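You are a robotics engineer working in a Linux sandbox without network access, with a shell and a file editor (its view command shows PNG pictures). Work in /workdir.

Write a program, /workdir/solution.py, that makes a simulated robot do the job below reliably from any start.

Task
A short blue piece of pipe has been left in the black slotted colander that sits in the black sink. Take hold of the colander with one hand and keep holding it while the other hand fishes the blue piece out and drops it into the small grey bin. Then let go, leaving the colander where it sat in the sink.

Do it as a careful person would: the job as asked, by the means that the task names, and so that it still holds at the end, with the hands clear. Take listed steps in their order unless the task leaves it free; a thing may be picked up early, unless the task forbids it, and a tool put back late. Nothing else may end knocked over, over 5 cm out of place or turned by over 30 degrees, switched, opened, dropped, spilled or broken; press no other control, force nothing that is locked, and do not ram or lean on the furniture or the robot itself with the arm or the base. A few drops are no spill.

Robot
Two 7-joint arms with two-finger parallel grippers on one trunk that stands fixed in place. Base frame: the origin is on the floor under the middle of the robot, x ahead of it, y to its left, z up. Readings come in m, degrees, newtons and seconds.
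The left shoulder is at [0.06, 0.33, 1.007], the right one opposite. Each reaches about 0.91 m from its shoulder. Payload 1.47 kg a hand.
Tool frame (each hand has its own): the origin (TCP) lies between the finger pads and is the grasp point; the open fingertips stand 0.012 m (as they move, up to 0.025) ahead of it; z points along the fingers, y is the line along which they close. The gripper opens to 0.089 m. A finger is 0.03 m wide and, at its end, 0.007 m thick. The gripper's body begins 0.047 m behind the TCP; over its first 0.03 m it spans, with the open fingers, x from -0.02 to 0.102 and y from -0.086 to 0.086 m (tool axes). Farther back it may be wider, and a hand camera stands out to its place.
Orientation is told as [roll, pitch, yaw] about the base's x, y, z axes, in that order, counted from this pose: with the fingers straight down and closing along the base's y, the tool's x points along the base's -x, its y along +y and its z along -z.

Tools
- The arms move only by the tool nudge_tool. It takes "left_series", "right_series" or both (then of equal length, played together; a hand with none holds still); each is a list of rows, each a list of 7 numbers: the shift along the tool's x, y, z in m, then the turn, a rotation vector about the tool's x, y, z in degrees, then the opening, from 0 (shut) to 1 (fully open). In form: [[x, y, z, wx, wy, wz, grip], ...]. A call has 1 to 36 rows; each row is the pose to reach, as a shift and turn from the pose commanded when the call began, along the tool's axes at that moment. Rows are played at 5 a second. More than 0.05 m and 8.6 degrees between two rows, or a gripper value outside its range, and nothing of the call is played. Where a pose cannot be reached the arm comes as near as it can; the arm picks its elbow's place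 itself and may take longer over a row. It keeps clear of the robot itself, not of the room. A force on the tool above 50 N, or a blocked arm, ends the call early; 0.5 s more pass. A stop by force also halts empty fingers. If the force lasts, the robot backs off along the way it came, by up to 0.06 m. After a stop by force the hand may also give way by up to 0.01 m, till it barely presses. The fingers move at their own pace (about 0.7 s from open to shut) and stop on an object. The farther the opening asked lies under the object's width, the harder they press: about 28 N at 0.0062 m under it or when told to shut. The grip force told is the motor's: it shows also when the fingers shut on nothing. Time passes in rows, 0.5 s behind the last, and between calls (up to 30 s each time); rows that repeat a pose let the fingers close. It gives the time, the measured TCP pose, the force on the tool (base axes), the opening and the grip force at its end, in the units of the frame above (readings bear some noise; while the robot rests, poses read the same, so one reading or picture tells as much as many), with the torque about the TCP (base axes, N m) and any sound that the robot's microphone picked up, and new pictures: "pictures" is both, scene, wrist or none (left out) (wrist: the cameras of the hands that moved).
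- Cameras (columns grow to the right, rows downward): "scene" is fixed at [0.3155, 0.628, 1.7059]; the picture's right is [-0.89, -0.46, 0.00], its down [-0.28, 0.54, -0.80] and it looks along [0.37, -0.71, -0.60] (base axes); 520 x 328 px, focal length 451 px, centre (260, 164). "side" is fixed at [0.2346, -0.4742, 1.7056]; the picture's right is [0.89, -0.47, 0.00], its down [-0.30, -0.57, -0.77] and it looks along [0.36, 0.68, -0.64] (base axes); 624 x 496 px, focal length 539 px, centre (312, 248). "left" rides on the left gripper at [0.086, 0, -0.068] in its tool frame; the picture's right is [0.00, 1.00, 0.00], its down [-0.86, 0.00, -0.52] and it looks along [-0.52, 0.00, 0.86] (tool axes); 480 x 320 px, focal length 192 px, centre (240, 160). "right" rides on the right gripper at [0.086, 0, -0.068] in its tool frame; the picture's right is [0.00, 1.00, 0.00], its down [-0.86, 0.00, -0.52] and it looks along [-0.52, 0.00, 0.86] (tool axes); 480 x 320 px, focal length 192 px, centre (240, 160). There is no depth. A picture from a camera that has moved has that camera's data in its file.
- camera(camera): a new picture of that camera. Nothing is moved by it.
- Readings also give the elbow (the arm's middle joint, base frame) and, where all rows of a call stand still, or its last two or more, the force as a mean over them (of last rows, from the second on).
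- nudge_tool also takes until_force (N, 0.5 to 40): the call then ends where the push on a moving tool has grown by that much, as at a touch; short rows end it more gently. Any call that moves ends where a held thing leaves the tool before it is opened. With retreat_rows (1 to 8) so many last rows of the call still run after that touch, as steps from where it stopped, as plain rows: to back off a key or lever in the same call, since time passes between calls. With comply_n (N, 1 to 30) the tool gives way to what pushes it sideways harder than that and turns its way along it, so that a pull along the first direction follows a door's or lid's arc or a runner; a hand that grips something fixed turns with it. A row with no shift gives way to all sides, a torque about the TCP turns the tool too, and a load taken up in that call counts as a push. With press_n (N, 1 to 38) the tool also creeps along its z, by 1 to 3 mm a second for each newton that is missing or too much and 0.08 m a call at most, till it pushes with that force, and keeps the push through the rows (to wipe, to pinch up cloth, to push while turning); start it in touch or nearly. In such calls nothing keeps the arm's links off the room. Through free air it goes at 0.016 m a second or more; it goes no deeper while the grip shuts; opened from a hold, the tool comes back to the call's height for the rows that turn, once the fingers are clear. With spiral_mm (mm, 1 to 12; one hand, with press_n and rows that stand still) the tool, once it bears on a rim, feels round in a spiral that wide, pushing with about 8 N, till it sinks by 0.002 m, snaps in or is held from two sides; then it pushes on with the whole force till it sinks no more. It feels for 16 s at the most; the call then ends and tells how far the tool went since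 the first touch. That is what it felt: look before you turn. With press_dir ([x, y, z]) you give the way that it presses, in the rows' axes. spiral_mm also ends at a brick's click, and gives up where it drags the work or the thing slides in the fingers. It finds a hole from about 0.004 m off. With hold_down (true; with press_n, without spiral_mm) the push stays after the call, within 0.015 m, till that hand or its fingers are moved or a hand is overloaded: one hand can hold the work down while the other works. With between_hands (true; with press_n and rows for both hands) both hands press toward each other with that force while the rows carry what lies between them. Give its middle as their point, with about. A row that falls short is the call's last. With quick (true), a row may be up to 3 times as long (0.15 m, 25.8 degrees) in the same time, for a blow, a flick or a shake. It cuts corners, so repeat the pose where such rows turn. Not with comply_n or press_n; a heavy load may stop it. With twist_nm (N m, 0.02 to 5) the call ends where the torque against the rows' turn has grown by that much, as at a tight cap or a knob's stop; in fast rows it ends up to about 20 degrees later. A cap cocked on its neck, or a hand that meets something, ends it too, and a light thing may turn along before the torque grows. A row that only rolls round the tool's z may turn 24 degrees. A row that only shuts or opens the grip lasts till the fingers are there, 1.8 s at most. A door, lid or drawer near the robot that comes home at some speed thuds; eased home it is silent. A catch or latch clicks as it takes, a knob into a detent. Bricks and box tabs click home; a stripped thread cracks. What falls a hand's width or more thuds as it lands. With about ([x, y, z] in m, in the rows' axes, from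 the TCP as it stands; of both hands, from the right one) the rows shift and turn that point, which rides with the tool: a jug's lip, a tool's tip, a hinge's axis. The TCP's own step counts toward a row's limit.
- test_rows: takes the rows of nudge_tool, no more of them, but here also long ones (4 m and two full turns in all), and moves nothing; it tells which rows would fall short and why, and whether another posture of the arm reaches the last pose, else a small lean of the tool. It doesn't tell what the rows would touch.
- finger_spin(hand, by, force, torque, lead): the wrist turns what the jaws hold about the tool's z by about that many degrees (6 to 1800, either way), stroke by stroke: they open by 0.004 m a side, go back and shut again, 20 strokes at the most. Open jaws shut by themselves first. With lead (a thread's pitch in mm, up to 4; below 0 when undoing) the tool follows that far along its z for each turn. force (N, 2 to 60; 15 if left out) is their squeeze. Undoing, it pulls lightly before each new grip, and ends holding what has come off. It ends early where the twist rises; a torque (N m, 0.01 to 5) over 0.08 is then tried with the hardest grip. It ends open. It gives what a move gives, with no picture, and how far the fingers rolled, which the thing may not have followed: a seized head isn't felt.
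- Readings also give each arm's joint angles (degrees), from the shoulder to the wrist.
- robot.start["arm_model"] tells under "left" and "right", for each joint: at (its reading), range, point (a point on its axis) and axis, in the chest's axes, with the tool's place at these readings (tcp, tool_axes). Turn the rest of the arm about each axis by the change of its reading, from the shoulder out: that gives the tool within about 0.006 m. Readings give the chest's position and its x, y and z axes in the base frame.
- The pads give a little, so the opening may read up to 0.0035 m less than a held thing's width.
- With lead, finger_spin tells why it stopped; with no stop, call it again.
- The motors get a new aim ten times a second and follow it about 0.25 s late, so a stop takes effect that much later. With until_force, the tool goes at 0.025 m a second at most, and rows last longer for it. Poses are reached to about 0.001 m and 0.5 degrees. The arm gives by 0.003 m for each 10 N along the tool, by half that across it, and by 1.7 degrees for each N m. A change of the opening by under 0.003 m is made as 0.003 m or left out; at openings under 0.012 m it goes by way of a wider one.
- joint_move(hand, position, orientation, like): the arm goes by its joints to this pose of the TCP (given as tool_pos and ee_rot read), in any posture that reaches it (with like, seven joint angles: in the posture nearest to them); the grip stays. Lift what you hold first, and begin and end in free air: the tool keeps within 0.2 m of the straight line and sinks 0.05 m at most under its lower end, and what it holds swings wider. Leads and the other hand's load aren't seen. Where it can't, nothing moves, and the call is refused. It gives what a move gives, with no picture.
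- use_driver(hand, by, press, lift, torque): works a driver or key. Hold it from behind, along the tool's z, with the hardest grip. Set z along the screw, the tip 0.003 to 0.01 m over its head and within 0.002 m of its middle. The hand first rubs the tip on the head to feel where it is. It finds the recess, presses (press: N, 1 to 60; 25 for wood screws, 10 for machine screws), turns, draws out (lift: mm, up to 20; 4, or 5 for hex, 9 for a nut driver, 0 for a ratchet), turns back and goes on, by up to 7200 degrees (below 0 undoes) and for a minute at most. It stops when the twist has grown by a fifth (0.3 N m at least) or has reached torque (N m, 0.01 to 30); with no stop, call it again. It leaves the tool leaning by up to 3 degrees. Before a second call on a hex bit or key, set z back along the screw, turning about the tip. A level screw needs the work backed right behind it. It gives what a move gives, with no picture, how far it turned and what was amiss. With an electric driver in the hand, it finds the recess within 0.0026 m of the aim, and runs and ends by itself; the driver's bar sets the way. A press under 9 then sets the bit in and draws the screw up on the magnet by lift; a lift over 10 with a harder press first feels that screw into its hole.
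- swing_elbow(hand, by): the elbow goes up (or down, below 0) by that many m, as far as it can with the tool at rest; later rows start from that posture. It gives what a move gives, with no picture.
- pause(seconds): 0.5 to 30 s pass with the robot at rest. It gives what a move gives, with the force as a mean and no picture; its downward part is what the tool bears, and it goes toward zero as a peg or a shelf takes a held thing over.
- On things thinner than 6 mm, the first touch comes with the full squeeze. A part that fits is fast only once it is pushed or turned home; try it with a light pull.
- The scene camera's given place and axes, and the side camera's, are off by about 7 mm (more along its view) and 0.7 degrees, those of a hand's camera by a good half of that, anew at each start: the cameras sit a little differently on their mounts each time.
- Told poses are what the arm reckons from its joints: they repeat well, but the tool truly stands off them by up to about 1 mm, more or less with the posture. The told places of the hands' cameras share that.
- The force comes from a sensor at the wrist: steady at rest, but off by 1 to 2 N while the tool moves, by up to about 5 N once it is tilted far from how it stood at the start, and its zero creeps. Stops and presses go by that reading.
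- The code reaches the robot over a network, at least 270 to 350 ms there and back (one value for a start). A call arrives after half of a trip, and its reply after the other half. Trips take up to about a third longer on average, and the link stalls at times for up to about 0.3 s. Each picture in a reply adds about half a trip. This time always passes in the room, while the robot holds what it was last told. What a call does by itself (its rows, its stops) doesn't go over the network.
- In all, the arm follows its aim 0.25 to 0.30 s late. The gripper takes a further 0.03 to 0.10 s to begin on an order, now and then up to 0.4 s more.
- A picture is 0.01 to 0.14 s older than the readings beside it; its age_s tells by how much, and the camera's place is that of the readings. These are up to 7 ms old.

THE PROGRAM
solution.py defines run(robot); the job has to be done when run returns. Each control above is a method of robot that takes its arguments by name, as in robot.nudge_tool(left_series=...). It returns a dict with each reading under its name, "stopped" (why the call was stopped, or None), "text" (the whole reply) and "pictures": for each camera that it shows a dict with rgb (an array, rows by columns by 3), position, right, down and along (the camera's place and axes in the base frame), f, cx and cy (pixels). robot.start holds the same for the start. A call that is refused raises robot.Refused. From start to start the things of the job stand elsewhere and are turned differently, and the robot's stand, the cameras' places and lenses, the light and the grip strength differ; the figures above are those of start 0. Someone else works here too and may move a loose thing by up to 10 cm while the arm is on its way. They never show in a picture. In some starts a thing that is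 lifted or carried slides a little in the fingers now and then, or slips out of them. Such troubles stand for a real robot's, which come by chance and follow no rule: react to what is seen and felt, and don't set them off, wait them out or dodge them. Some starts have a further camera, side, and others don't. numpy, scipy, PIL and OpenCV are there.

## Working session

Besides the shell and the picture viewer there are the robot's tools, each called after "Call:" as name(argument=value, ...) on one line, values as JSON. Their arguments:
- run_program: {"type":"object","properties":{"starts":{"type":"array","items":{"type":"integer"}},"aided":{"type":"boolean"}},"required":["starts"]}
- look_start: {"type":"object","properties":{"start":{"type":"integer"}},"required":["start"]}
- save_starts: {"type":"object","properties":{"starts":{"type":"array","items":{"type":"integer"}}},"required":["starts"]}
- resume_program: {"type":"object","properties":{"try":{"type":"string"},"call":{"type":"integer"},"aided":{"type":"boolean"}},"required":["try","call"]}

Start 0 reads:
time: 0.0
left_tool_pos: [0.2792, 0.1579, 1.2948]
left_ee_rot: [0.0, 0.0, 0.0]
left_ft_force: [0.0, 0.0, 0.0]
left_wrist_torque: [0.0, 0.0, 0.0]
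left_gripper_width: 0.0888
left_grasp_force: 0.1
left_joint angles: [53.3, -20.7, -9.0, 79.5, -3.7, 120.9, -137.1]
left_elbow: [0.0341, 0.379, 1.2988]
right_tool_pos: [0.2985, -0.1157, 1.2946]
right_ee_rot: [0.0, 0.0, 0.1]
right_ft_force: [0.0, 0.0, 0.0]
right_wrist_torque: [0.0, 0.0, 0.0]
right_gripper_width: 0.0888
right_grasp_force: 0.0
right_joint angles: [51.9, -13.1, -7.2, 73.2, -1.9, 119.8, -136.2]
right_elbow: [0.056, -0.3459, 1.3039]
chest position: [-0.0001, -0.0, 1.007]
chest axes: [[1.0, 0.0, 0.0], [0.0, 1.0, 0.0], [0.0, 0.0, 1.0]]
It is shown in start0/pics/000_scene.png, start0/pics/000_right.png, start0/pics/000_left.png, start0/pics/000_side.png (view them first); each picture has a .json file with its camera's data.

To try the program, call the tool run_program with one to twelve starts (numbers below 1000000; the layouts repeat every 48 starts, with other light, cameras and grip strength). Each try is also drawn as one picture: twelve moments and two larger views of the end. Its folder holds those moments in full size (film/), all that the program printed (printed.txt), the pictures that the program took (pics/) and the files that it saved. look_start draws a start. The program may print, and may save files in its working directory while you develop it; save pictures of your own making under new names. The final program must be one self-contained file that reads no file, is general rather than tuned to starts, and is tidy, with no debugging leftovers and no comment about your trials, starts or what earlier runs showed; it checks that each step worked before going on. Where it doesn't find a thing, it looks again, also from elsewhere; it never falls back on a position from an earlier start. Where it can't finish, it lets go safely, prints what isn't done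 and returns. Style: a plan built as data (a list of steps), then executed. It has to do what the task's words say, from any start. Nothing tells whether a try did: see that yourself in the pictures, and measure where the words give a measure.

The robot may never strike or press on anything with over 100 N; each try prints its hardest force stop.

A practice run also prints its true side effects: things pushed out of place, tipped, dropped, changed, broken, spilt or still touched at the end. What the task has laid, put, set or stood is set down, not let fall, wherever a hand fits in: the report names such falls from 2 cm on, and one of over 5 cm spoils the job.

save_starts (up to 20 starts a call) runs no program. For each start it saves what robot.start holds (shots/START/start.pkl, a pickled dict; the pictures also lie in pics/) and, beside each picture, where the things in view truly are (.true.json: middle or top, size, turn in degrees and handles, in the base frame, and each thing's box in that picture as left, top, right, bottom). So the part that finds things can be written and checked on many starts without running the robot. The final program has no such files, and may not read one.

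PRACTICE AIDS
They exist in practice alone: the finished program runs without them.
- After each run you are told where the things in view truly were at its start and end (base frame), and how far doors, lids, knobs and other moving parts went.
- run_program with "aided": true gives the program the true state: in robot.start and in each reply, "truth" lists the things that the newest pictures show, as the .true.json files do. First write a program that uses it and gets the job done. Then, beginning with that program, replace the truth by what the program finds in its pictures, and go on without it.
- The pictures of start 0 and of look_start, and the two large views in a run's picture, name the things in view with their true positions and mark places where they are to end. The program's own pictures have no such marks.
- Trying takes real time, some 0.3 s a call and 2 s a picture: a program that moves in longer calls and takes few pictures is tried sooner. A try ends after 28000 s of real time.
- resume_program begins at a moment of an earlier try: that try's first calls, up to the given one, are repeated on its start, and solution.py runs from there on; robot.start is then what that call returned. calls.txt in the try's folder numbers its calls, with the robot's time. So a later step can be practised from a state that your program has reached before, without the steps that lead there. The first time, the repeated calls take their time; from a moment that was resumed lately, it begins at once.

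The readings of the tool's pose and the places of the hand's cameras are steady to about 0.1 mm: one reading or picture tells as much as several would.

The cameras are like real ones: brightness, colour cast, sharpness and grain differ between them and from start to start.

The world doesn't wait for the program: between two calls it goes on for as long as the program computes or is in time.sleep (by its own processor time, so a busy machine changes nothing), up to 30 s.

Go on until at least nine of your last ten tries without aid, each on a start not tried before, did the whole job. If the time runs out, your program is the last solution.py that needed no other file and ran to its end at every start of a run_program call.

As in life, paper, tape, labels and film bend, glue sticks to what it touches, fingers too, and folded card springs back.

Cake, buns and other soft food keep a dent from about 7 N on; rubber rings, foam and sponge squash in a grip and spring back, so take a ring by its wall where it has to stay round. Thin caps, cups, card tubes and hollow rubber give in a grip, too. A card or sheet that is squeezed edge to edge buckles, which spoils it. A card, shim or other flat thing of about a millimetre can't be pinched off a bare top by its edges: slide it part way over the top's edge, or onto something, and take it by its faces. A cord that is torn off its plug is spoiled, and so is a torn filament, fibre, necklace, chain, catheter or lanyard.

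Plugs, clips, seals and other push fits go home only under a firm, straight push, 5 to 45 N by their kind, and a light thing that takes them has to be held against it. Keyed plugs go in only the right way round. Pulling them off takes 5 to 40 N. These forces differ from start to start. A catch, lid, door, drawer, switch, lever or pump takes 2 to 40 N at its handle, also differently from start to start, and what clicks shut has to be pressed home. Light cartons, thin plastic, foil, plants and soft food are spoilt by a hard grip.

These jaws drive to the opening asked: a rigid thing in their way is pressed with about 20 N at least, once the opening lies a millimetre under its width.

```bash
cd /workdir; ls -laR . | head -60; cat start0/pics/*.json; nproc; free -g; python3 -c "import cv2, scipy, numpy; print(cv2.__version__, scipy.__version__, numpy.__version__)"; pip list 2>/dev/null
```

```text
.:
total 16
drwxr-xr-x  4 agent agent 4096 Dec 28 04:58 .
drwxr-xr-x 22 root  root  4096 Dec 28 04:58 ..
drwxr-xr-x  2 agent agent 4096 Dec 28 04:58 pics
drwxr-xr-x  3 agent agent 4096 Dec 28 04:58 start0

./pics:
total 8
drwxr-xr-x 2 agent agent 4096 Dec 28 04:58 .
drwxr-xr-x 4 agent agent 4096 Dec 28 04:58 ..

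./start0:
total 12
drwxr-xr-x 3 agent agent 4096 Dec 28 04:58 .
drwxr-xr-x 4 agent agent 4096 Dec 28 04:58 ..
drwxr-xr-x 2 agent agent 4096 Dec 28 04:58 pics

./start0/pics:
total 1244
drwxr-xr-x 2 agent agent   4096 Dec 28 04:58 .
drwxr-xr-x 3 agent agent   4096 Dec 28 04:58 ..
-rw-r--r-- 1 agent agent    191 Jan  1  1970 000_left.json
-rw-r--r-- 1 agent agent 225024 Jan  1  1970 000_left.png
-rw-r--r-- 1 agent agent    197 Jan  1  1970 000_right.json
-rw-r--r-- 1 agent agent 252937 Jan  1  1970 000_right.png
-rw-r--r-- 1 agent agent    197 Jan  1  1970 000_scene.json
-rw-r--r-- 1 agent agent 244694 Jan  1  1970 000_scene.png
-rw-r--r-- 1 agent agent    197 Jan  1  1970 000_side.json
-rw-r--r-- 1 agent agent 524242 Jan  1  1970 000_side.png
{"position": [0.1918, 0.1568, 1.3634], "right": [0.0006, 1.0, 0.0005], "down": [0.8551, -0.0008, 0.5184], "along": [0.5184, 0.0, -0.8551], "f": 192.3, "cx": 240.0, "cy": 160.0, "age_s": 0.04}{"position": [0.2114, -0.1166, 1.3625], "right": [-0.0009, 1.0, -0.0002], "down": [0.8551, 0.0008, 0.5186], "along": [0.5186, 0.0003, -0.8551], "f": 192.3, "cx": 240.0, "cy": 160.0, "age_s": 0.044}{"position": [0.3155, 0.628, 1.7059], "right": [-0.8858, -0.4641, 0.0], "down": [-0.2805, 0.5354, -0.7967], "along": [0.3697, -0.7057, -0.6044], "f": 450.6, "cx": 260.0, "cy": 164.0, "age_s": 0.05}{"position": [0.2346, -0.4742, 1.7056], "right": [0.885, -0.4656, 0.0], "down": [-0.299, -0.5683, -0.7666], "along": [0.3569, 0.6785, -0.6421], "f": 539.2, "cx": 312.0, "cy": 248.0, "age_s": 0.028}2
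               total        used        free      shared  buff/cache   available
Mem:               3           0           3           0           0           3
Swap:              0           0           0
4.12.0 1.16.1 2.3.5
```

View /workdir/start0/pics/000_scene.png

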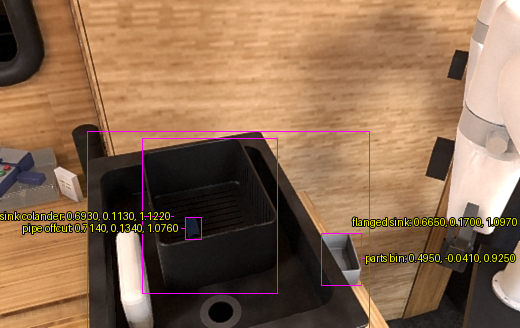

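View /workdir/start0/pics/000_side.png

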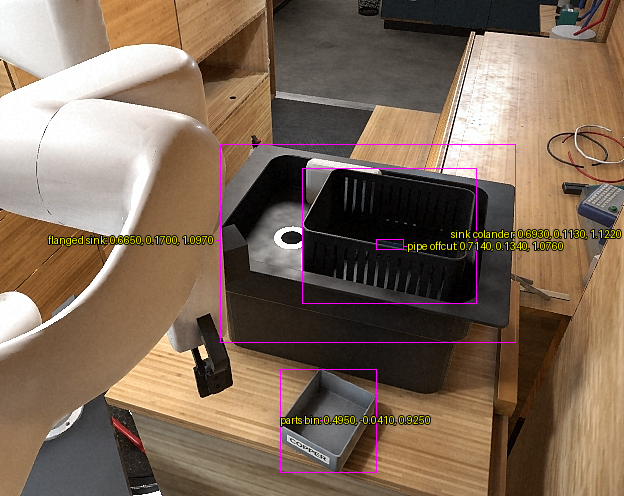

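View /workdir/start0/pics/000_left.png

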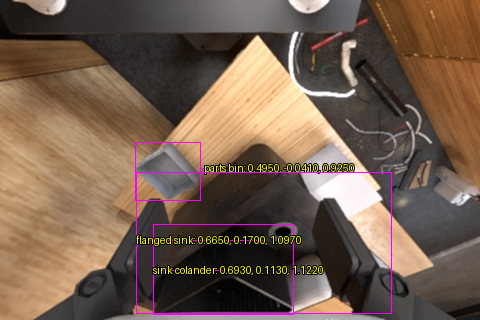

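View /workdir/start0/pics/000_right.png

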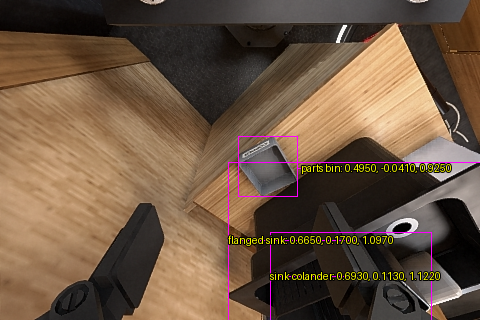

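Call:
save_starts(starts=[0,1,2,3,4,5,6,7,8,9,10,11,12,13,14,15,16,17,18,19])

```text
shots/0: start.pkl, pics/000_scene.true.json, pics/000_right.true.json, pics/000_left.true.json, pics/000_side.true.json
shots/1: start.pkl, pics/000_scene.true.json, pics/000_right.true.json, pics/000_left.true.json, pics/000_side.true.json
shots/2: start.pkl, pics/000_scene.true.json, pics/000_right.true.json, pics/000_left.true.json, pics/000_side.true.json
shots/3: start.pkl, pics/000_scene.true.json, pics/000_right.true.json, pics/000_left.true.json
shots/4: start.pkl, pics/000_scene.true.json, pics/000_right.true.json, pics/000_left.true.json, pics/000_side.true.json
shots/5: start.pkl, pics/000_scene.true.json, pics/000_right.true.json, pics/000_left.true.json
shots/6: start.pkl, pics/000_scene.true.json, pics/000_right.true.json, pics/000_left.true.json
shots/7: start.pkl, pics/000_scene.true.json, pics/000_right.true.json, pics/000_left.true.json, pics/000_side.true.json
shots/8: start.pkl, pics/000_scene.true.json, pics/000_right.true.json, pics/000_left.true.json
shots/9: start.pkl, pics/000_scene.true.json, pics/000_right.true.json, pics/000_left.true.json, pics/000_side.true.json
shots/10: start.pkl, pics/000_scene.true.json, pics/000_right.true.json, pics/000_left.true.json
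shots/11: start.pkl, pics/000_scene.true.json, pics/000_right.true.json, pics/000_left.true.json, pics/000_side.true.json
shots/12: start.pkl, pics/000_scene.true.json, pics/000_right.true.json, pics/000_left.true.json
shots/13: start.pkl, pics/000_scene.true.json, pics/000_right.true.json, pics/000_left.true.json, pics/000_side.true.json
shots/14: start.pkl, pics/000_scene.true.json, pics/000_right.true.json, pics/000_left.true.json, pics/000_side.true.json
shots/15: start.pkl, pics/000_scene.true.json, pics/000_right.true.json, pics/000_left.true.json
shots/16: start.pkl, pics/000_scene.true.json, pics/000_right.true.json, pics/000_left.true.json, pics/000_side.true.json
shots/17: start.pkl, pics/000_scene.true.json, pics/000_right.true.json, pics/000_left.true.json
shots/18: start.pkl, pics/000_scene.true.json, pics/000_right.true.json, pics/000_left.true.json
shots/19: start.pkl, pics/000_scene.true.json, pics/000_right.true.json, pics/000_left.true.json, pics/000_side.true.json
```

```bash
cd /workdir; ls -R shots/0; cat shots/0/pics/000_scene.true.json; echo; python3 -c "
import pickle
d=pickle.load(open('shots/0/start.pkl','rb'))
for k,v in d.items():
    if k=='pictures':
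        for c,p in v.items(): print(c,{a:(b if a!='rgb' else b.shape) for a,b in p.items()})
    else: print(k,repr(v))
"
```

```text
shots/0:
pics
start.pkl

shots/0/pics:
000_left.json
000_left.png
000_left.true.json
000_right.json
000_right.png
000_right.true.json
000_scene.json
000_scene.png
000_scene.true.json
000_side.json
000_side.png
000_side.true.json
{"time_s": 0.0, "things": [{"name": "sink colander", "centre": [0.693, 0.113, 1.122], "size": [0.26, 0.2, 0.122], "yaw": 135.0, "tilt": 0, "foot_top_z": [1.061, 1.183], "box": [142, 138, 277, 293]}, {"name": "pipe offcut", "centre": [0.714, 0.134, 1.076], "size": [0.046, 0.021, 0.021], "yaw": 135.0, "tilt": 0, "foot_top_z": [1.065, 1.086], "box": [185, 217, 201, 239]}, {"name": "parts bin", "centre": [0.495, -0.041, 0.925], "size": [0.11, 0.13, 0.05], "yaw": -58.0, "tilt": 0, "foot_top_z": [0.9, 0.95], "box": [321, 233, 361, 285]}, {"name": "flanged sink", "centre": [0.665, 0.17, 1.097], "size": [0.524, 0.38, 0.085], "yaw": 135.0, "tilt": 0, "foot_top_z": [1.055, 1.14], "box": [87, 131, 369, 328]}]}
stopped None
text 'time: 0.0\nleft_tool_pos: [0.2792, 0.1579, 1.2948]\nleft_ee_rot: [0.0, 0.0, 0.0]\nleft_ft_force: [0.0, 0.0, 0.0]\nleft_wrist_torque: [0.0, 0.0, 0.0]\nleft_gripper_width: 0.0888\nleft_grasp_force: 0.1\nleft_joint angles: [53.3, -20.7, -9.0, 79.5, -3.7, 120.9, -137.1]\nleft_elbow: [0.0341, 0.379, 1.2988]\nright_tool_pos: [0.2985, -0.1157, 1.2946]\nright_ee_rot: [0.0, 0.0, 0.1]\nright_ft_force: [0.0, 0.0, 0.0]\nright_wrist_torque: [0.0, 0.0, 0.0]\nright_gripper_width: 0.0888\nright_grasp_force: 0.0\nright_joint angles: [51.9, -13.1, -7.2, 73.2, -1.9, 119.8, -136.2]\nright_elbow: [0.056, -0.3459, 1.3039]\nchest position: [-0.0001, -0.0, 1.007]\nchest axes: [[1.0, 0.0, 0.0], [0.0, 1.0, 0.0], [0.0, 0.0, 1.0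]]'
time 0.0
left_tool_pos [0.2792, 0.1579, 1.2948]
left_ee_rot [0.0, 0.0, 0.0]
left_ft_force [0.0, 0.0, 0.0]
left_wrist_torque [0.0, 0.0, 0.0]
left_gripper_width 0.0888
left_grasp_force 0.1
left_joint angles [53.3, -20.7, -9.0, 79.5, -3.7, 120.9, -137.1]
left_elbow [0.0341, 0.379, 1.2988]
right_tool_pos [0.2985, -0.1157, 1.2946]
right_ee_rot [0.0, 0.0, 0.1]
right_ft_force [0.0, 0.0, 0.0]
right_wrist_torque [0.0, 0.0, 0.0]
right_gripper_width 0.0888
right_grasp_force 0.0
right_joint angles [51.9, -13.1, -7.2, 73.2, -1.9, 119.8, -136.2]
right_elbow [0.056, -0.3459, 1.3039]
chest position [-0.0001, -0.0, 1.007]
chest axes [[1.0, 0.0, 0.0], [0.0, 1.0, 0.0], [0.0, 0.0, 1.0]]
scene {'position': array([0.3155, 0.628 , 1.7059]), 'right': array([-0.8858, -0.4641,  0.    ]), 'down': array([-0.2805,  0.5354, -0.7967]), 'along': array([ 0.3697, -0.7057, -0.6044]), 'f': 450.6, 'cx': 260.0, 'cy': 164.0, 'age_s': 0.05, 'rgb': (328, 520, 3)}
right {'position': array([ 0.2114, -0.1166,  1.3625]), 'right': array([-9.e-04,  1.e+00, -2.e-04]), 'down': array([8.551e-01, 8.000e-04, 5.186e-01]), 'along': array([ 5.186e-01,  3.000e-04, -8.551e-01]), 'f': 192.3, 'cx': 240.0, 'cy': 160.0, 'age_s': 0.044, 'rgb': (320, 480, 3)}
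left {'position': array([0.1918, 0.1568, 1.3634]), 'right': array([6.e-04, 1.e+00, 5.e-04]), 'down': array([ 8.551e-01, -8.000e-04,  5.184e-01]), 'along': array([ 0.5184,  0.    , -0.8551]), 'f': 192.3, 'cx': 240.0, 'cy': 160.0, 'age_s': 0.04, 'rgb': (320, 480, 3)}
side {'position': array([ 0.2346, -0.4742,  1.7056]), 'right': array([ 0.885 , -0.4656,  0.    ]), 'down': array([-0.299 , -0.5683, -0.7666]), 'along': array([ 0.3569,  0.6785, -0.6421]), 'f': 539.2, 'cx': 312.0, 'cy': 248.0, 'age_s': 0.028, 'rgb': (496, 624, 3)}
arm_model {'left': {'at': [53.3, -20.67, -9.05, 79.47, -3.7, 120.92, -137.07], 'range': [[-175.0, 175.0], [-116.0, 118.0], [-175.0, 175.0], [-3.0, 181.0], [-175.0, 175.0], [-95.0, 178.0], [-175.0, 175.0]], 'point': [[0.06, 0.33, 0.0], [0.06, 0.33, 0.0], [-0.0018, 0.4129, 0.2741], [0.0338, 0.3789, 0.2924], [0.2233, 0.2096, 0.5347], [0.2233, 0.2096, 0.5347], [0.2789, 0.1578, 0.4377]], 'axis': [[0.0, 0.0, -1.0], [0.8018, 0.5976, 0.0], [0.2109, -0.283, -0.9357], [0.7039, 0.7081, -0.0555], [-0.6283, 0.5843, -0.5137], [0.681, 0.7323, -0.0001], [0.0002, -0.0001, 1.0]], 'slides': [False, False, False, False, False, False, False], 'tcp': [0.2789, 0.1578, 0.2879], 'tool_axes': [[-1.0, -0.0002, 0.0002], [-0.0002, 1.0, 0.0001], [-0.0002, 0.0001, -1.0]]}, 'right': {'at': [51.88, -13.06, -7.2, 73.2, -1.87, 119.77, -136.16], 'range': [[-175.0, 175.0], [-116.0, 118.0], [-175.0, 175.0], [-3.0, 181.0], [-175.0, 175.0], [-95.0, 178.0], [-175.0, 175.0]], 'point': [[0.06, -0.33, 0.0], [0.06, -0.33, 0.0], [0.0191, -0.3821, 0.2854], [0.0556, -0.3462, 0.2972], [0.2439, -0.1684, 0.5344], [0.2439, -0.1684, 0.5344], [0.2986, -0.1157, 0.4374]], 'axis': [[0.0, 0.0, 1.0], [-0.7867, 0.6173, 0.0], [-0.1394, -0.1777, 0.9742], [-0.7052, 0.7085, 0.0283], [0.6252, 0.6025, 0.4962], [-0.6939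, 0.7201, 0.0], [-0.0003, -0.0003, -1.0]], 'slides': [False, False, False, False, False, False, False], 'tcp': [0.2985, -0.1157, 0.2876], 'tool_axes': [[-1.0, -0.0017, 0.0003], [-0.0017, 1.0, -0.0003], [-0.0003, -0.0003, -1.0]]}}
```

Call:
save_starts(starts=[20,21,22,23,24,25,26,27,28,29,30,31])

```text
shots/20: start.pkl, pics/000_scene.true.json, pics/000_right.true.json, pics/000_left.true.json, pics/000_side.true.json
shots/21: start.pkl, pics/000_scene.true.json, pics/000_right.true.json, pics/000_left.true.json, pics/000_side.true.json
shots/22: start.pkl, pics/000_scene.true.json, pics/000_right.true.json, pics/000_left.true.json
shots/23: start.pkl, pics/000_scene.true.json, pics/000_right.true.json, pics/000_left.true.json, pics/000_side.true.json
shots/24: start.pkl, pics/000_scene.true.json, pics/000_right.true.json, pics/000_left.true.json, pics/000_side.true.json
shots/25: start.pkl, pics/000_scene.true.json, pics/000_right.true.json, pics/000_left.true.json, pics/000_side.true.json
shots/26: start.pkl, pics/000_scene.true.json, pics/000_right.true.json, pics/000_left.true.json, pics/000_side.true.json
shots/27: start.pkl, pics/000_scene.true.json, pics/000_right.true.json, pics/000_left.true.json, pics/000_side.true.json
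shots/28: start.pkl, pics/000_scene.true.json, pics/000_right.true.json, pics/000_left.true.json, pics/000_side.true.json
shots/29: start.pkl, pics/000_scene.true.json, pics/000_right.true.json, pics/000_left.true.json, pics/000_side.true.json
shots/30: start.pkl, pics/000_scene.true.json, pics/000_right.true.json, pics/000_left.true.json, pics/000_side.true.json
shots/31: start.pkl, pics/000_scene.true.json, pics/000_right.true.json, pics/000_left.true.json, pics/000_side.true.json
```

```bash
cd /workdir; cat > summ.py <<'E'
import pickle,json,glob,os,numpy as np
for s in sorted(int(x) for x in os.listdir('shots')):
    d=pickle.load(open(f'shots/{s}/start.pkl','rb'))
    th={}
    for f in glob.glob(f'shots/{s}/pics/*.true.json'):
        for t in json.load(open(f))['things']: th[t['name']]=t
    print(s, 'L',d['left_tool_pos'],'R',d['right_tool_pos'],'chest',d['chest position'], list(d['pictures']))
    for n,t in sorted(th.items()): print('    ',n,t['centre'],t['size'],t['yaw'],t['tilt'],t['foot_top_z'], {k:v for k,v in t.items() if k not in('name','centre','size','yaw','tilt','foot_top_z','box')})
E
python3 summ.py
```

```text
0 L [0.2792, 0.1579, 1.2948] R [0.2985, -0.1157, 1.2946] chest [-0.0001, -0.0, 1.007] ['scene', 'right', 'left', 'side']
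     flanged sink [0.665, 0.17, 1.097] [0.524, 0.38, 0.085] 135.0 0 [1.055, 1.14] {}
     parts bin [0.495, -0.041, 0.925] [0.11, 0.13, 0.05] -58.0 0 [0.9, 0.95] {}
     pipe offcut [0.714, 0.134, 1.076] [0.046, 0.021, 0.021] 135.0 0 [1.065, 1.086] {}
     sink colander [0.693, 0.113, 1.122] [0.26, 0.2, 0.122] 135.0 0 [1.061, 1.183] {}
1 L [0.3206, 0.0034, 1.295] R [0.2945, -0.3574, 1.2949] chest [-0.0002, 0.0001, 1.007] ['scene', 'right', 'left', 'side']
     parts bin [0.42, -0.246, 0.925] [0.11, 0.13, 0.05] 160.0 0 [0.9, 0.95] {}
     pipe offcut [0.7, -0.26, 1.076] [0.046, 0.021, 0.021] 90.0 0 [1.065, 1.086] {}
     sink colander [0.67, -0.26, 1.122] [0.26, 0.2, 0.122] 90.0 0 [1.061, 1.183] {}
2 L [0.3199, 0.0202, 1.2948] R [0.3019, -0.2493, 1.2953] chest [-0.0001, -0.0001, 1.0069] ['scene', 'right', 'left', 'side']
     flanged sink [0.64, -0.2, 1.097] [0.524, 0.38, 0.085] 90.0 0 [1.055, 1.14] {}
     parts bin [0.384, -0.049, 0.925] [0.11, 0.13, 0.05] 67.0 0 [0.9, 0.95] {}
     pipe offcut [0.65, -0.26, 1.076] [0.046, 0.021, 0.021] 90.0 0 [1.065, 1.086] {}
     sink colander [0.62, -0.26, 1.122] [0.26, 0.2, 0.122] 90.0 0 [1.061, 1.183] {}
3 L [0.3209, 0.0007, 1.295] R [0.2813, -0.2728, 1.2953] chest [0.0, 0.0002, 1.0072] ['scene', 'right', 'left']
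     flanged sink [0.64, -0.2, 1.097] [0.524, 0.38, 0.085] 90.0 0 [1.055, 1.14] {}
     parts bin [0.389, -0.153, 0.925] [0.11, 0.13, 0.05] -159.0 0 [0.9, 0.95] {}
     pipe offcut [0.65, -0.26, 1.076] [0.046, 0.021, 0.021] 90.0 0 [1.065, 1.086] {}
     sink colander [0.62, -0.26, 1.122] [0.26, 0.2, 0.122] 90.0 0 [1.061, 1.183] {}
4 L [0.3212, 0.005, 1.2949] R [0.2846, -0.2689, 1.2953] chest [0.0, -0.0001, 1.0069] ['scene', 'right', 'left', 'side']
     flanged sink [0.64, -0.2, 1.097] [0.524, 0.38, 0.085] 90.0 0 [1.055, 1.14] {}
     parts bin [0.38, -0.259, 0.925] [0.11, 0.13, 0.05] -53.0 0 [0.9, 0.95] {}
     pipe offcut [0.65, -0.26, 1.076] [0.046, 0.021, 0.021] 90.0 0 [1.065, 1.086] {}
     sink colander [0.62, -0.26, 1.122] [0.26, 0.2, 0.122] 90.0 0 [1.061, 1.183] {}
5 L [0.3194, -0.0108, 1.295] R [0.2605, -0.2929, 1.2947] chest [0.0, 0.0, 1.007] ['scene', 'right', 'left']
     flanged sink [0.64, -0.2, 1.097] [0.524, 0.38, 0.085] 90.0 0 [1.055, 1.14] {}
     parts bin [0.373, -0.256, 0.925] [0.11, 0.13, 0.05] -107.0 0 [0.9, 0.95] {}
     pipe offcut [0.65, -0.26, 1.076] [0.046, 0.021, 0.021] 90.0 0 [1.065, 1.086] {}
     sink colander [0.62, -0.26, 1.122] [0.26, 0.2, 0.122] 90.0 0 [1.061, 1.183] {}
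6 L [0.3206, 0.0054, 1.295] R [0.2304, -0.2228, 1.2955] chest [-0.0001, -0.0001, 1.007] ['scene', 'right', 'left']
     parts bin [0.436, -0.213, 0.925] [0.11, 0.13, 0.05] -110.0 0 [0.9, 0.95] {}
     pipe offcut [0.7, -0.21, 1.076] [0.046, 0.021, 0.021] 90.0 0 [1.065, 1.086] {}
     sink colander [0.67, -0.21, 1.122] [0.26, 0.2, 0.122] 90.0 0 [1.061, 1.183] {}
7 L [0.3192, 0.0227, 1.2951] R [0.2886, -0.2634, 1.2953] chest [-0.0, 0.0, 1.007] ['scene', 'right', 'left', 'side']
     parts bin [0.421, -0.23, 0.925] [0.11, 0.13, 0.05] -101.0 0 [0.9, 0.95] {}
     pipe offcut [0.7, -0.26, 1.076] [0.046, 0.021, 0.021] 90.0 0 [1.065, 1.086] {}
     sink colander [0.67, -0.26, 1.122] [0.26, 0.2, 0.122] 90.0 0 [1.061, 1.183] {}
8 L [0.3897, 0.0382, 1.2947] R [0.2529, -0.197, 1.3326] chest [-0.0002, 0.0, 1.007] ['scene', 'right', 'left']
     flanged sink [0.64, -0.2, 1.097] [0.524, 0.38, 0.085] 90.0 0 [1.055, 1.14] {}
     parts bin [0.379, 0.012, 0.925] [0.11, 0.13, 0.05] -3.0 0 [0.9, 0.95] {}
     pipe offcut [0.65, -0.26, 1.076] [0.046, 0.021, 0.021] 90.0 0 [1.065, 1.086] {}
     sink colander [0.62, -0.26, 1.122] [0.26, 0.2, 0.122] 90.0 0 [1.061, 1.183] {}
9 L [0.3896, 0.0323, 1.2944] R [0.259, -0.2938, 1.2953] chest [-0.0001, -0.0001, 1.007] ['scene', 'right', 'left', 'side']
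     flanged sink [0.64, -0.2, 1.097] [0.524, 0.38, 0.085] 90.0 0 [1.055, 1.14] {}
     parts bin [0.372, -0.14, 0.925] [0.11, 0.13, 0.05] 169.0 0 [0.9, 0.95] {}
     pipe offcut [0.65, -0.26, 1.076] [0.046, 0.021, 0.021] 90.0 0 [1.065, 1.086] {}
     sink colander [0.62, -0.26, 1.122] [0.26, 0.2, 0.122] 90.0 0 [1.061, 1.183] {}
10 L [0.3201, 0.0044, 1.2953] R [0.2317, -0.2214, 1.3466] chest [-0.0001, -0.0001, 1.0069] ['scene', 'right', 'left']
     parts bin [0.418, -0.172, 0.925] [0.11, 0.13, 0.05] -29.0 0 [0.9, 0.95] {}
     pipe offcut [0.7, -0.21, 1.076] [0.046, 0.021, 0.021] 90.0 0 [1.065, 1.086] {}
     sink colander [0.67, -0.21, 1.122] [0.26, 0.2, 0.122] 90.0 0 [1.061, 1.183] {}
11 L [0.3152, 0.0575, 1.2951] R [0.31, -0.2393, 1.2948] chest [-0.0, 0.0, 1.0071] ['scene', 'right', 'left', 'side']
     flanged sink [0.64, -0.2, 1.097] [0.524, 0.38, 0.085] 90.0 0 [1.055, 1.14] {}
     parts bin [0.375, 0.028, 0.925] [0.11, 0.13, 0.05] 6.0 0 [0.9, 0.95] {}
     pipe offcut [0.65, -0.26, 1.076] [0.046, 0.021, 0.021] 90.0 0 [1.065, 1.086] {}
     sink colander [0.62, -0.26, 1.122] [0.26, 0.2, 0.122] 90.0 0 [1.061, 1.183] {}
12 L [0.3203, -0.0023, 1.2948] R [0.2485, -0.2027, 1.2948] chest [-0.0001, 0.0001, 1.0071] ['scene', 'right', 'left']
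     flanged sink [0.69, -0.15, 1.097] [0.524, 0.38, 0.085] 90.0 0 [1.055, 1.14] {}
     parts bin [0.413, -0.247, 0.925] [0.11, 0.13, 0.05] 91.0 0 [0.9, 0.95] {}
     pipe offcut [0.7, -0.21, 1.076] [0.046, 0.021, 0.021] 90.0 0 [1.065, 1.086] {}
     sink colander [0.67, -0.21, 1.122] [0.26, 0.2, 0.122] 90.0 0 [1.061, 1.183] {}
13 L [0.3144, 0.0632, 1.2945] R [0.316, -0.2307, 1.295] chest [0.0, 0.0, 1.007] ['scene', 'right', 'left', 'side']
     flanged sink [0.69, -0.15, 1.097] [0.524, 0.38, 0.085] 90.0 0 [1.055, 1.14] {}
     parts bin [0.419, -0.002, 0.925] [0.11, 0.13, 0.05] 65.0 0 [0.9, 0.95] {}
     pipe offcut [0.7, -0.21, 1.076] [0.046, 0.021, 0.021] 90.0 0 [1.065, 1.086] {}
     sink colander [0.67, -0.21, 1.122] [0.26, 0.2, 0.122] 90.0 0 [1.061, 1.183] {}
14 L [0.317, 0.0455, 1.2953] R [0.2353, -0.2173, 1.2949] chest [0.0, 0.0001, 1.007] ['scene', 'right', 'left', 'side']
     flanged sink [0.64, -0.15, 1.097] [0.524, 0.38, 0.085] 90.0 0 [1.055, 1.14] {}
     parts bin [0.354, -0.167, 0.925] [0.11, 0.13, 0.05] 177.0 0 [0.9, 0.95] {}
     pipe offcut [0.65, -0.21, 1.076] [0.046, 0.021, 0.021] 90.0 0 [1.065, 1.086] {}
     sink colander [0.62, -0.21, 1.122] [0.26, 0.2, 0.122] 90.0 0 [1.061, 1.183] {}
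15 L [0.316, 0.0519, 1.2955] R [0.2438, -0.2075, 1.3438] chest [0.0, 0.0002, 1.0071] ['scene', 'right', 'left']
     parts bin [0.385, -0.035, 0.925] [0.11, 0.13, 0.05] 8.0 0 [0.9, 0.95] {}
     pipe offcut [0.65, -0.26, 1.076] [0.046, 0.021, 0.021] 90.0 0 [1.065, 1.086] {}
     sink colander [0.62, -0.26, 1.122] [0.26, 0.2, 0.122] 90.0 0 [1.061, 1.183] {}
16 L [0.2736, 0.1663, 1.2947] R [0.3102, -0.0783, 1.295] chest [0.0003, 0.0001, 1.0072] ['scene', 'right', 'left', 'side']
     flanged sink [0.665, 0.17, 1.097] [0.524, 0.38, 0.085] 135.0 0 [1.055, 1.14] {}
     parts bin [0.501, -0.029, 0.925] [0.11, 0.13, 0.05] 15.0 0 [0.9, 0.95] {}
     pipe offcut [0.714, 0.134, 1.076] [0.046, 0.021, 0.021] 135.0 0 [1.065, 1.086] {}
     sink colander [0.693, 0.113, 1.122] [0.26, 0.2, 0.122] 135.0 0 [1.061, 1.183] {}
17 L [0.3191, -0.0264, 1.295] R [0.2327, -0.2203, 1.3407] chest [-0.0002, -0.0, 1.0071] ['scene', 'right', 'left']
     flanged sink [0.64, -0.2, 1.097] [0.524, 0.38, 0.085] 90.0 0 [1.055, 1.14] {}
     parts bin [0.386, -0.215, 0.925] [0.11, 0.13, 0.05] 64.0 0 [0.9, 0.95] {}
     pipe offcut [0.65, -0.26, 1.076] [0.046, 0.021, 0.021] 90.0 0 [1.065, 1.086] {}
     sink colander [0.62, -0.26, 1.122] [0.26, 0.2, 0.122] 90.0 0 [1.061, 1.183] {}
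18 L [0.3897, 0.0322, 1.2941] R [0.3346, -0.4044, 1.2945] chest [0.0, 0.0001, 1.007] ['scene', 'right', 'left']
     flanged sink [0.64, -0.2, 1.097] [0.524, 0.38, 0.085] 90.0 0 [1.055, 1.14] {}
     parts bin [0.384, -0.153, 0.925] [0.11, 0.13, 0.05] 40.0 0 [0.9, 0.95] {}
     pipe offcut [0.65, -0.26, 1.076] [0.046, 0.021, 0.021] 90.0 0 [1.065, 1.086] {}
     sink colander [0.62, -0.26, 1.122] [0.26, 0.2, 0.122] 90.0 0 [1.061, 1.183] {}
19 L [0.3197, -0.0244, 1.2948] R [0.235, -0.2174, 1.3462] chest [-0.0001, 0.0, 1.007] ['scene', 'right', 'left', 'side']
     flanged sink [0.64, -0.2, 1.097] [0.524, 0.38, 0.085] 90.0 0 [1.055, 1.14] {}
     parts bin [0.378, -0.19, 0.925] [0.11, 0.13, 0.05] -128.0 0 [0.9, 0.95] {}
     pipe offcut [0.65, -0.26, 1.076] [0.046, 0.021, 0.021] 90.0 0 [1.065, 1.086] {}
     sink colander [0.62, -0.26, 1.122] [0.26, 0.2, 0.122] 90.0 0 [1.061, 1.183] {}
20 L [0.3152, 0.0573, 1.295] R [0.2856, -0.2678, 1.2949] chest [-0.0, -0.0001, 1.007] ['scene', 'right', 'left', 'side']
     parts bin [0.421, 0.025, 0.925] [0.11, 0.13, 0.05] -102.0 0 [0.9, 0.95] {}
     pipe offcut [0.7, -0.26, 1.076] [0.046, 0.021, 0.021] 90.0 0 [1.065, 1.086] {}
     sink colander [0.67, -0.26, 1.122] [0.26, 0.2, 0.122] 90.0 0 [1.061, 1.183] {}
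21 L [0.3134, 0.0661, 1.2951] R [0.2885, -0.2646, 1.2954] chest [0.0, -0.0, 1.007] ['scene', 'right', 'left', 'side']
     flanged sink [0.64, -0.2, 1.097] [0.524, 0.38, 0.085] 90.0 0 [1.055, 1.14] {}
     parts bin [0.378, 0.087, 0.925] [0.11, 0.13, 0.05] -60.0 0 [0.9, 0.95] {}
     pipe offcut [0.65, -0.26, 1.076] [0.046, 0.021, 0.021] 90.0 0 [1.065, 1.086] {}
     sink colander [0.62, -0.26, 1.122] [0.26, 0.2, 0.122] 90.0 0 [1.061, 1.183] {}
22 L [0.3203, 0.0096, 1.2949] R [0.2492, -0.3018, 1.2949] chest [0.0002, -0.0001, 1.007] ['scene', 'right', 'left']
     flanged sink [0.64, -0.25, 1.097] [0.524, 0.38, 0.085] 90.0 0 [1.055, 1.14] {}
     parts bin [0.369, -0.045, 0.925] [0.11, 0.13, 0.05] -158.0 0 [0.9, 0.95] {}
     pipe offcut [0.65, -0.31, 1.076] [0.046, 0.021, 0.021] 90.0 0 [1.065, 1.086] {}
     sink colander [0.62, -0.31, 1.122] [0.26, 0.2, 0.122] 90.0 0 [1.061, 1.183] {}
23 L [0.2771, 0.1604, 1.2946] R [0.3104, -0.0802, 1.2946] chest [-0.0002, 0.0001, 1.0071] ['scene', 'right', 'left', 'side']
     flanged sink [0.665, 0.17, 1.097] [0.524, 0.38, 0.085] 135.0 0 [1.055, 1.14] {}
     parts bin [0.421, 0.033, 0.925] [0.11, 0.13, 0.05] -93.0 0 [0.9, 0.95] {}
     pipe offcut [0.714, 0.134, 1.076] [0.046, 0.021, 0.021] 135.0 0 [1.065, 1.086] {}
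     sink colander [0.693, 0.113, 1.122] [0.26, 0.2, 0.122] 135.0 0 [1.061, 1.183] {}
24 L [0.3901, 0.0342, 1.2947] R [0.2331, -0.2193, 1.32] chest [-0.0, 0.0001, 1.0071] ['scene', 'right', 'left', 'side']
     flanged sink [0.64, -0.2, 1.097] [0.524, 0.38, 0.085] 90.0 0 [1.055, 1.14] {}
     parts bin [0.379, -0.024, 0.925] [0.11, 0.13, 0.05] 87.0 0 [0.9, 0.95] {}
     pipe offcut [0.65, -0.26, 1.076] [0.046, 0.021, 0.021] 90.0 0 [1.065, 1.086] {}
     sink colander [0.62, -0.26, 1.122] [0.26, 0.2, 0.122] 90.0 0 [1.061, 1.183] {}
25 L [0.3195, 0.0238, 1.295] R [0.2593, -0.1878, 1.2951] chest [-0.0001, -0.0, 1.0069] ['scene', 'right', 'left', 'side']
     parts bin [0.435, -0.076, 0.925] [0.11, 0.13, 0.05] -21.0 0 [0.9, 0.95] {}
     pipe offcut [0.7, -0.26, 1.076] [0.046, 0.021, 0.021] 90.0 0 [1.065, 1.086] {}
     sink colander [0.67, -0.26, 1.122] [0.26, 0.2, 0.122] 90.0 0 [1.061, 1.183] {}
26 L [0.3204, 0.0095, 1.295] R [0.2399, -0.2125, 1.3311] chest [-0.0001, 0.0001, 1.0069] ['scene', 'right', 'left', 'side']
     parts bin [0.414, -0.143, 0.925] [0.11, 0.13, 0.05] -9.0 0 [0.9, 0.95] {}
     pipe offcut [0.7, -0.21, 1.076] [0.046, 0.021, 0.021] 90.0 0 [1.065, 1.086] {}
     sink colander [0.67, -0.21, 1.122] [0.26, 0.2, 0.122] 90.0 0 [1.061, 1.183] {}
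27 L [0.3199, 0.0074, 1.295] R [0.3102, -0.2385, 1.2949] chest [0.0, -0.0, 1.0069] ['scene', 'right', 'left', 'side']
     flanged sink [0.64, -0.2, 1.097] [0.524, 0.38, 0.085] 90.0 0 [1.055, 1.14] {}
     parts bin [0.386, -0.046, 0.925] [0.11, 0.13, 0.05] -158.0 0 [0.9, 0.95] {}
     pipe offcut [0.65, -0.26, 1.076] [0.046, 0.021, 0.021] 90.0 0 [1.065, 1.086] {}
     sink colander [0.62, -0.26, 1.122] [0.26, 0.2, 0.122] 90.0 0 [1.061, 1.183] {}
28 L [0.39, 0.0328, 1.294] R [0.2555, -0.193, 1.317] chest [-0.0001, 0.0, 1.007] ['scene', 'right', 'left', 'side']
     flanged sink [0.69, -0.2, 1.097] [0.524, 0.38, 0.085] 90.0 0 [1.055, 1.14] {}
     parts bin [0.403, 0.008, 0.925] [0.11, 0.13, 0.05] 5.0 0 [0.9, 0.95] {}
     pipe offcut [0.7, -0.26, 1.076] [0.046, 0.021, 0.021] 90.0 0 [1.065, 1.086] {}
     sink colander [0.67, -0.26, 1.122] [0.26, 0.2, 0.122] 90.0 0 [1.061, 1.183] {}
29 L [0.3169, 0.0485, 1.2951] R [0.2961, -0.2559, 1.295] chest [0.0002, 0.0001, 1.0069] ['scene', 'right', 'left', 'side']
     flanged sink [0.69, -0.25, 1.097] [0.524, 0.38, 0.085] 90.0 0 [1.055, 1.14] {}
     parts bin [0.416, 0.067, 0.925] [0.11, 0.13, 0.05] -83.0 0 [0.9, 0.95] {}
     pipe offcut [0.7, -0.31, 1.076] [0.046, 0.021, 0.021] 90.0 0 [1.065, 1.086] {}
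     sink colander [0.67, -0.31, 1.122] [0.26, 0.2, 0.122] 90.0 0 [1.061, 1.183] {}
30 L [0.3891, 0.0358, 1.295] R [0.2439, -0.2084, 1.3374] chest [-0.0001, -0.0, 1.007] ['scene', 'right', 'left', 'side']
     flanged sink [0.64, -0.2, 1.097] [0.524, 0.38, 0.085] 90.0 0 [1.055, 1.14] {}
     parts bin [0.364, -0.164, 0.925] [0.11, 0.13, 0.05] -83.0 0 [0.9, 0.95] {}
     pipe offcut [0.65, -0.26, 1.076] [0.046, 0.021, 0.021] 90.0 0 [1.065, 1.086] {}
     sink colander [0.62, -0.26, 1.122] [0.26, 0.2, 0.122] 90.0 0 [1.061, 1.183] {}
31 L [0.3144, 0.06, 1.2953] R [0.2448, -0.2078, 1.3391] chest [0.0001, -0.0002, 1.0068] ['scene', 'right', 'left', 'side']
     parts bin [0.42, -0.013, 0.925] [0.11, 0.13, 0.05] -96.0 0 [0.9, 0.95] {}
     pipe offcut [0.7, -0.21, 1.076] [0.046, 0.021, 0.021] 90.0 0 [1.065, 1.086] {}
     sink colander [0.67, -0.21, 1.122] [0.26, 0.2, 0.122] 90.0 0 [1.061, 1.183] {}
```

```bash
cd /workdir; mkdir -p view; cat > mont.py <<'E'
import pickle,sys,numpy as np,cv2
from PIL import Image
def mont(ims,cols,w,h):
    rows=(len(ims)+cols-1)//cols
    M=np.zeros((rows*h,cols*w,3),np.uint8)
    for i,(t,im) in enumerate(ims):
        s=min(w/im.shape[1],h/im.shape[0])
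        r=cv2.resize(im,(int(im.shape[1]*s),int(im.shape[0]*s)),interpolation=cv2.INTER_AREA if s<1 else cv2.INTER_CUBIC)
        cv2.putText(r,str(t),(5,18),cv2.FONT_HERSHEY_SIMPLEX,0.6,(0,255,0),2)
        M[(i//cols)*h:(i//cols)*h+r.shape[0],(i%cols)*w:(i%cols)*w+r.shape[1]]=r
    return M
if __name__=='__main__':
    cam=sys.argv[1]; ss=list(map(int,sys.argv[3:]))
    ims=[]
    for s in ss:
        d=pickle.load(open(f'shots/{s}/start.pkl','rb'))
        if cam in d['pictures']: ims.append((s,d['pictures'][cam]['rgb']))
    Image.fromarray(mont(ims,4,500,340)).save(sys.argv[2])
E
python3 mont.py scene view/sc1.png $(seq 0 15); python3 mont.py scene view/sc2.png $(seq 16 31); python3 mont.py side view/sd1.png $(seq 0 23)
python3 -c "
import pickle,numpy as np
for s in range(32):
    d=pickle.load(open(f'shots/{s}/start.pkl','rb'))
    print(s,[ (c,p['position'].round(2).tolist(),p['along'].round(2).tolist(),p['f'],p['rgb'].shape[:2]) for c,p in d['pictures'].items() if c in('scene','side')], d['pictures']['left']['f'],d['pictures']['left']['rgb'].shape, d['left_ee_rot'],d['right_ee_rot'])
"
```

```text
0 [('scene', [0.32, 0.63, 1.71], [0.37, -0.71, -0.6], 450.6, (328, 520)), ('side', [0.23, -0.47, 1.71], [0.36, 0.68, -0.64], 539.2, (496, 624))] 192.3 (320, 480, 3) [0.0, 0.0, 0.0] [0.0, 0.0, 0.1]
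1 [('scene', [0.36, 0.37, 1.73], [0.21, -0.74, -0.64], 432.4, (328, 520)), ('side', [0.96, -0.5, 1.73], [-0.6, 0.3, -0.74], 559.0, (496, 624))] 192.3 (320, 480, 3) [0.0, 0.0, 0.1] [0.0, 0.0, -0.1]
2 [('scene', [0.7, 0.37, 1.7], [-0.36, -0.67, -0.65], 450.6, (328, 520)), ('side', [0.82, -0.61, 1.73], [-0.44, 0.51, -0.74], 572.8, (496, 624))] 192.3 (320, 480, 3) [0.0, 0.0, 0.1] [0.0, 0.0, 0.1]
3 [('scene', [0.49, 0.43, 1.65], [-0.12, -0.81, -0.58], 417.4, (328, 520))] 192.3 (320, 480, 3) [-0.1, -0.1, 0.1] [0.1, 0.0, 0.0]
4 [('scene', [0.59, 0.25, 1.81], [-0.16, -0.63, -0.76], 450.6, (328, 520)), ('side', [0.88, -0.35, 1.81], [-0.49, 0.18, -0.85], 563.1, (496, 624))] 192.3 (320, 480, 3) [0.0, 0.0, 0.2] [0.0, -0.1, 0.0]
5 [('scene', [0.56, 0.42, 1.65], [-0.17, -0.82, -0.55], 450.6, (328, 520))] 192.3 (320, 480, 3) [0.0, 0.1, -0.1] [-0.1, 0.1, -0.1]
6 [('scene', [0.4, 0.45, 1.64], [0.07, -0.83, -0.55], 448.3, (328, 520))] 192.3 (320, 480, 3) [0.0, -0.1, 0.0] [0.0, -0.2, 0.0]
7 [('scene', [0.73, 0.35, 1.72], [-0.31, -0.71, -0.63], 450.6, (328, 520)), ('side', [0.87, -0.62, 1.72], [-0.47, 0.51, -0.72], 559.7, (496, 624))] 192.3 (320, 480, 3) [0.0, 0.0, 0.0] [0.1, 0.1, 0.4]
8 [('scene', [0.67, 0.46, 1.68], [-0.33, -0.71, -0.62], 407.7, (328, 520))] 192.3 (320, 480, 3) [0.0, 0.0, 0.0] [0.0, 0.0, 0.0]
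9 [('scene', [0.74, 0.4, 1.64], [-0.39, -0.74, -0.54], 450.6, (328, 520)), ('side', [0.15, 0.75, 1.8], [0.21, -0.85, -0.49], 681.4, (496, 624))] 192.3 (320, 480, 3) [0.0, 0.0, 0.0] [-0.1, 0.1, 0.1]
10 [('scene', [0.39, 0.43, 1.68], [0.07, -0.79, -0.6], 423.1, (328, 520))] 192.3 (320, 480, 3) [-0.1, 0.0, -0.2] [0.0, -0.1, 0.2]
11 [('scene', [0.72, 0.38, 1.75], [-0.37, -0.61, -0.7], 449.1, (328, 520)), ('side', [0.14, 0.84, 1.76], [0.28, -0.81, -0.52], 681.4, (496, 624))] 192.3 (320, 480, 3) [0.0, 0.0, 0.0] [0.0, 0.0, 0.0]
12 [('scene', [0.31, 0.42, 1.66], [0.28, -0.78, -0.56], 447.1, (328, 520))] 192.3 (320, 480, 3) [0.0, 0.0, 0.0] [0.0, 0.0, 0.0]
13 [('scene', [0.78, 0.3, 1.79], [-0.34, -0.55, -0.76], 450.6, (328, 520)), ('side', [0.89, -0.42, 1.81], [-0.48, 0.3, -0.82], 506.0, (496, 624))] 192.3 (320, 480, 3) [0.1, 0.1, 0.0] [0.0, 0.1, 0.0]
14 [('scene', [0.53, 0.41, 1.74], [-0.08, -0.74, -0.66], 450.6, (328, 520)), ('side', [0.89, -0.46, 1.74], [-0.55, 0.34, -0.76], 570.9, (496, 624))] 192.3 (320, 480, 3) [0.0, 0.0, 0.0] [0.0, 0.0, 0.1]
15 [('scene', [0.53, 0.43, 1.71], [-0.18, -0.72, -0.67], 393.0, (328, 520))] 192.3 (320, 480, 3) [-0.1, 0.0, 0.1] [0.0, 0.0, 0.1]
16 [('scene', [0.1, 0.56, 1.65], [0.56, -0.62, -0.54], 450.6, (328, 520)), ('side', [0.2, -0.49, 1.65], [0.4, 0.71, -0.59], 533.1, (496, 624))] 192.3 (320, 480, 3) [0.1, 0.1, 0.0] [0.0, 0.0, 0.2]
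17 [('scene', [0.33, 0.39, 1.66], [0.2, -0.79, -0.59], 398.0, (328, 520))] 192.3 (320, 480, 3) [0.0, 0.0, 0.1] [0.0, 0.0, 0.0]
18 [('scene', [0.56, 0.46, 1.62], [-0.2, -0.82, -0.54], 432.1, (328, 520))] 192.3 (320, 480, 3) [0.0, 0.0, 0.0] [-0.1, 0.1, 0.0]
19 [('scene', [0.56, 0.36, 1.7], [-0.19, -0.74, -0.65], 450.6, (328, 520)), ('side', [0.91, -0.54, 1.7], [-0.57, 0.41, -0.71], 563.1, (496, 624))] 192.3 (320, 480, 3) [-0.1, 0.1, 0.1] [-0.1, -0.1, 0.0]
20 [('scene', [0.97, 0.13, 1.77], [-0.6, -0.39, -0.7], 450.6, (328, 520)), ('side', [0.4, 0.42, 1.78], [0.02, -0.68, -0.74], 518.2, (496, 624))] 192.3 (320, 480, 3) [0.0, 0.0, 0.1] [0.0, 0.0, 0.0]
21 [('scene', [1.05, 0.38, 1.47], [-0.72, -0.6, -0.34], 431.9, (328, 520)), ('side', [0.52, 0.68, 1.47], [-0.2, -0.9, -0.39], 531.0, (496, 624))] 192.3 (320, 480, 3) [0.0, 0.0, 0.0] [0.1, 0.0, 0.1]
22 [('scene', [0.67, 0.43, 1.66], [-0.34, -0.73, -0.59], 412.3, (328, 520))] 192.3 (320, 480, 3) [0.0, 0.0, 0.0] [0.0, 0.0, 0.1]
23 [('scene', [0.16, 0.58, 1.67], [0.48, -0.64, -0.6], 418.3, (328, 520)), ('side', [0.14, -0.46, 1.68], [0.5, 0.62, -0.61], 524.8, (496, 624))] 192.3 (320, 480, 3) [0.1, 0.0, 0.0] [0.1, 0.0, -0.2]
24 [('scene', [0.68, 0.4, 1.7], [-0.34, -0.69, -0.64], 446.2, (328, 520)), ('side', [0.08, 0.74, 1.81], [0.28, -0.81, -0.51], 681.4, (496, 624))] 192.3 (320, 480, 3) [-0.1, 0.0, 0.1] [-0.1, -0.2, 0.1]
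25 [('scene', [0.69, 0.31, 1.77], [-0.25, -0.62, -0.74], 450.6, (328, 520)), ('side', [0.86, -0.57, 1.77], [-0.43, 0.45, -0.78], 527.8, (496, 624))] 192.3 (320, 480, 3) [0.0, 0.0, 0.1] [0.0, 0.0, 0.0]
26 [('scene', [0.67, 0.3, 1.78], [-0.23, -0.63, -0.74], 450.6, (328, 520)), ('side', [0.92, -0.36, 1.8], [-0.52, 0.22, -0.82], 517.4, (496, 624))] 192.3 (320, 480, 3) [0.0, 0.0, 0.0] [0.0, 0.0, 0.0]
27 [('scene', [0.68, 0.3, 1.77], [-0.33, -0.58, -0.74], 450.6, (328, 520)), ('side', [0.92, -0.43, 1.77], [-0.54, 0.28, -0.79], 570.3, (496, 624))] 192.3 (320, 480, 3) [0.0, 0.0, -0.1] [0.0, 0.0, 0.0]
28 [('scene', [0.9, 0.24, 1.76], [-0.52, -0.5, -0.69], 449.2, (328, 520)), ('side', [0.26, 0.4, 1.76], [0.31, -0.63, -0.71], 475.7, (496, 624))] 192.3 (320, 480, 3) [0.0, 0.0, 0.1] [0.1, -0.1, 0.1]
29 [('scene', [1.22, 0.14, 1.49], [-0.84, -0.4, -0.36], 450.6, (328, 520)), ('side', [0.79, 0.58, 1.49], [-0.43, -0.82, -0.39], 536.5, (496, 624))] 192.3 (320, 480, 3) [0.0, 0.0, 0.0] [0.0, 0.0, 0.0]
30 [('scene', [0.7, 0.24, 1.81], [-0.26, -0.59, -0.76], 450.6, (328, 520)), ('side', [0.85, -0.44, 1.81], [-0.45, 0.31, -0.84], 522.9, (496, 624))] 192.3 (320, 480, 3) [0.0, 0.0, -0.1] [0.0, -0.1, 0.0]
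31 [('scene', [0.89, 0.53, 1.3], [-0.52, -0.84, -0.14], 394.4, (328, 520)), ('side', [0.29, 0.63, 1.31], [0.14, -0.97, -0.2], 552.4, (496, 624))] 192.3 (320, 480, 3) [0.0, 0.0, 0.0] [0.0, 0.1, -0.2]
```

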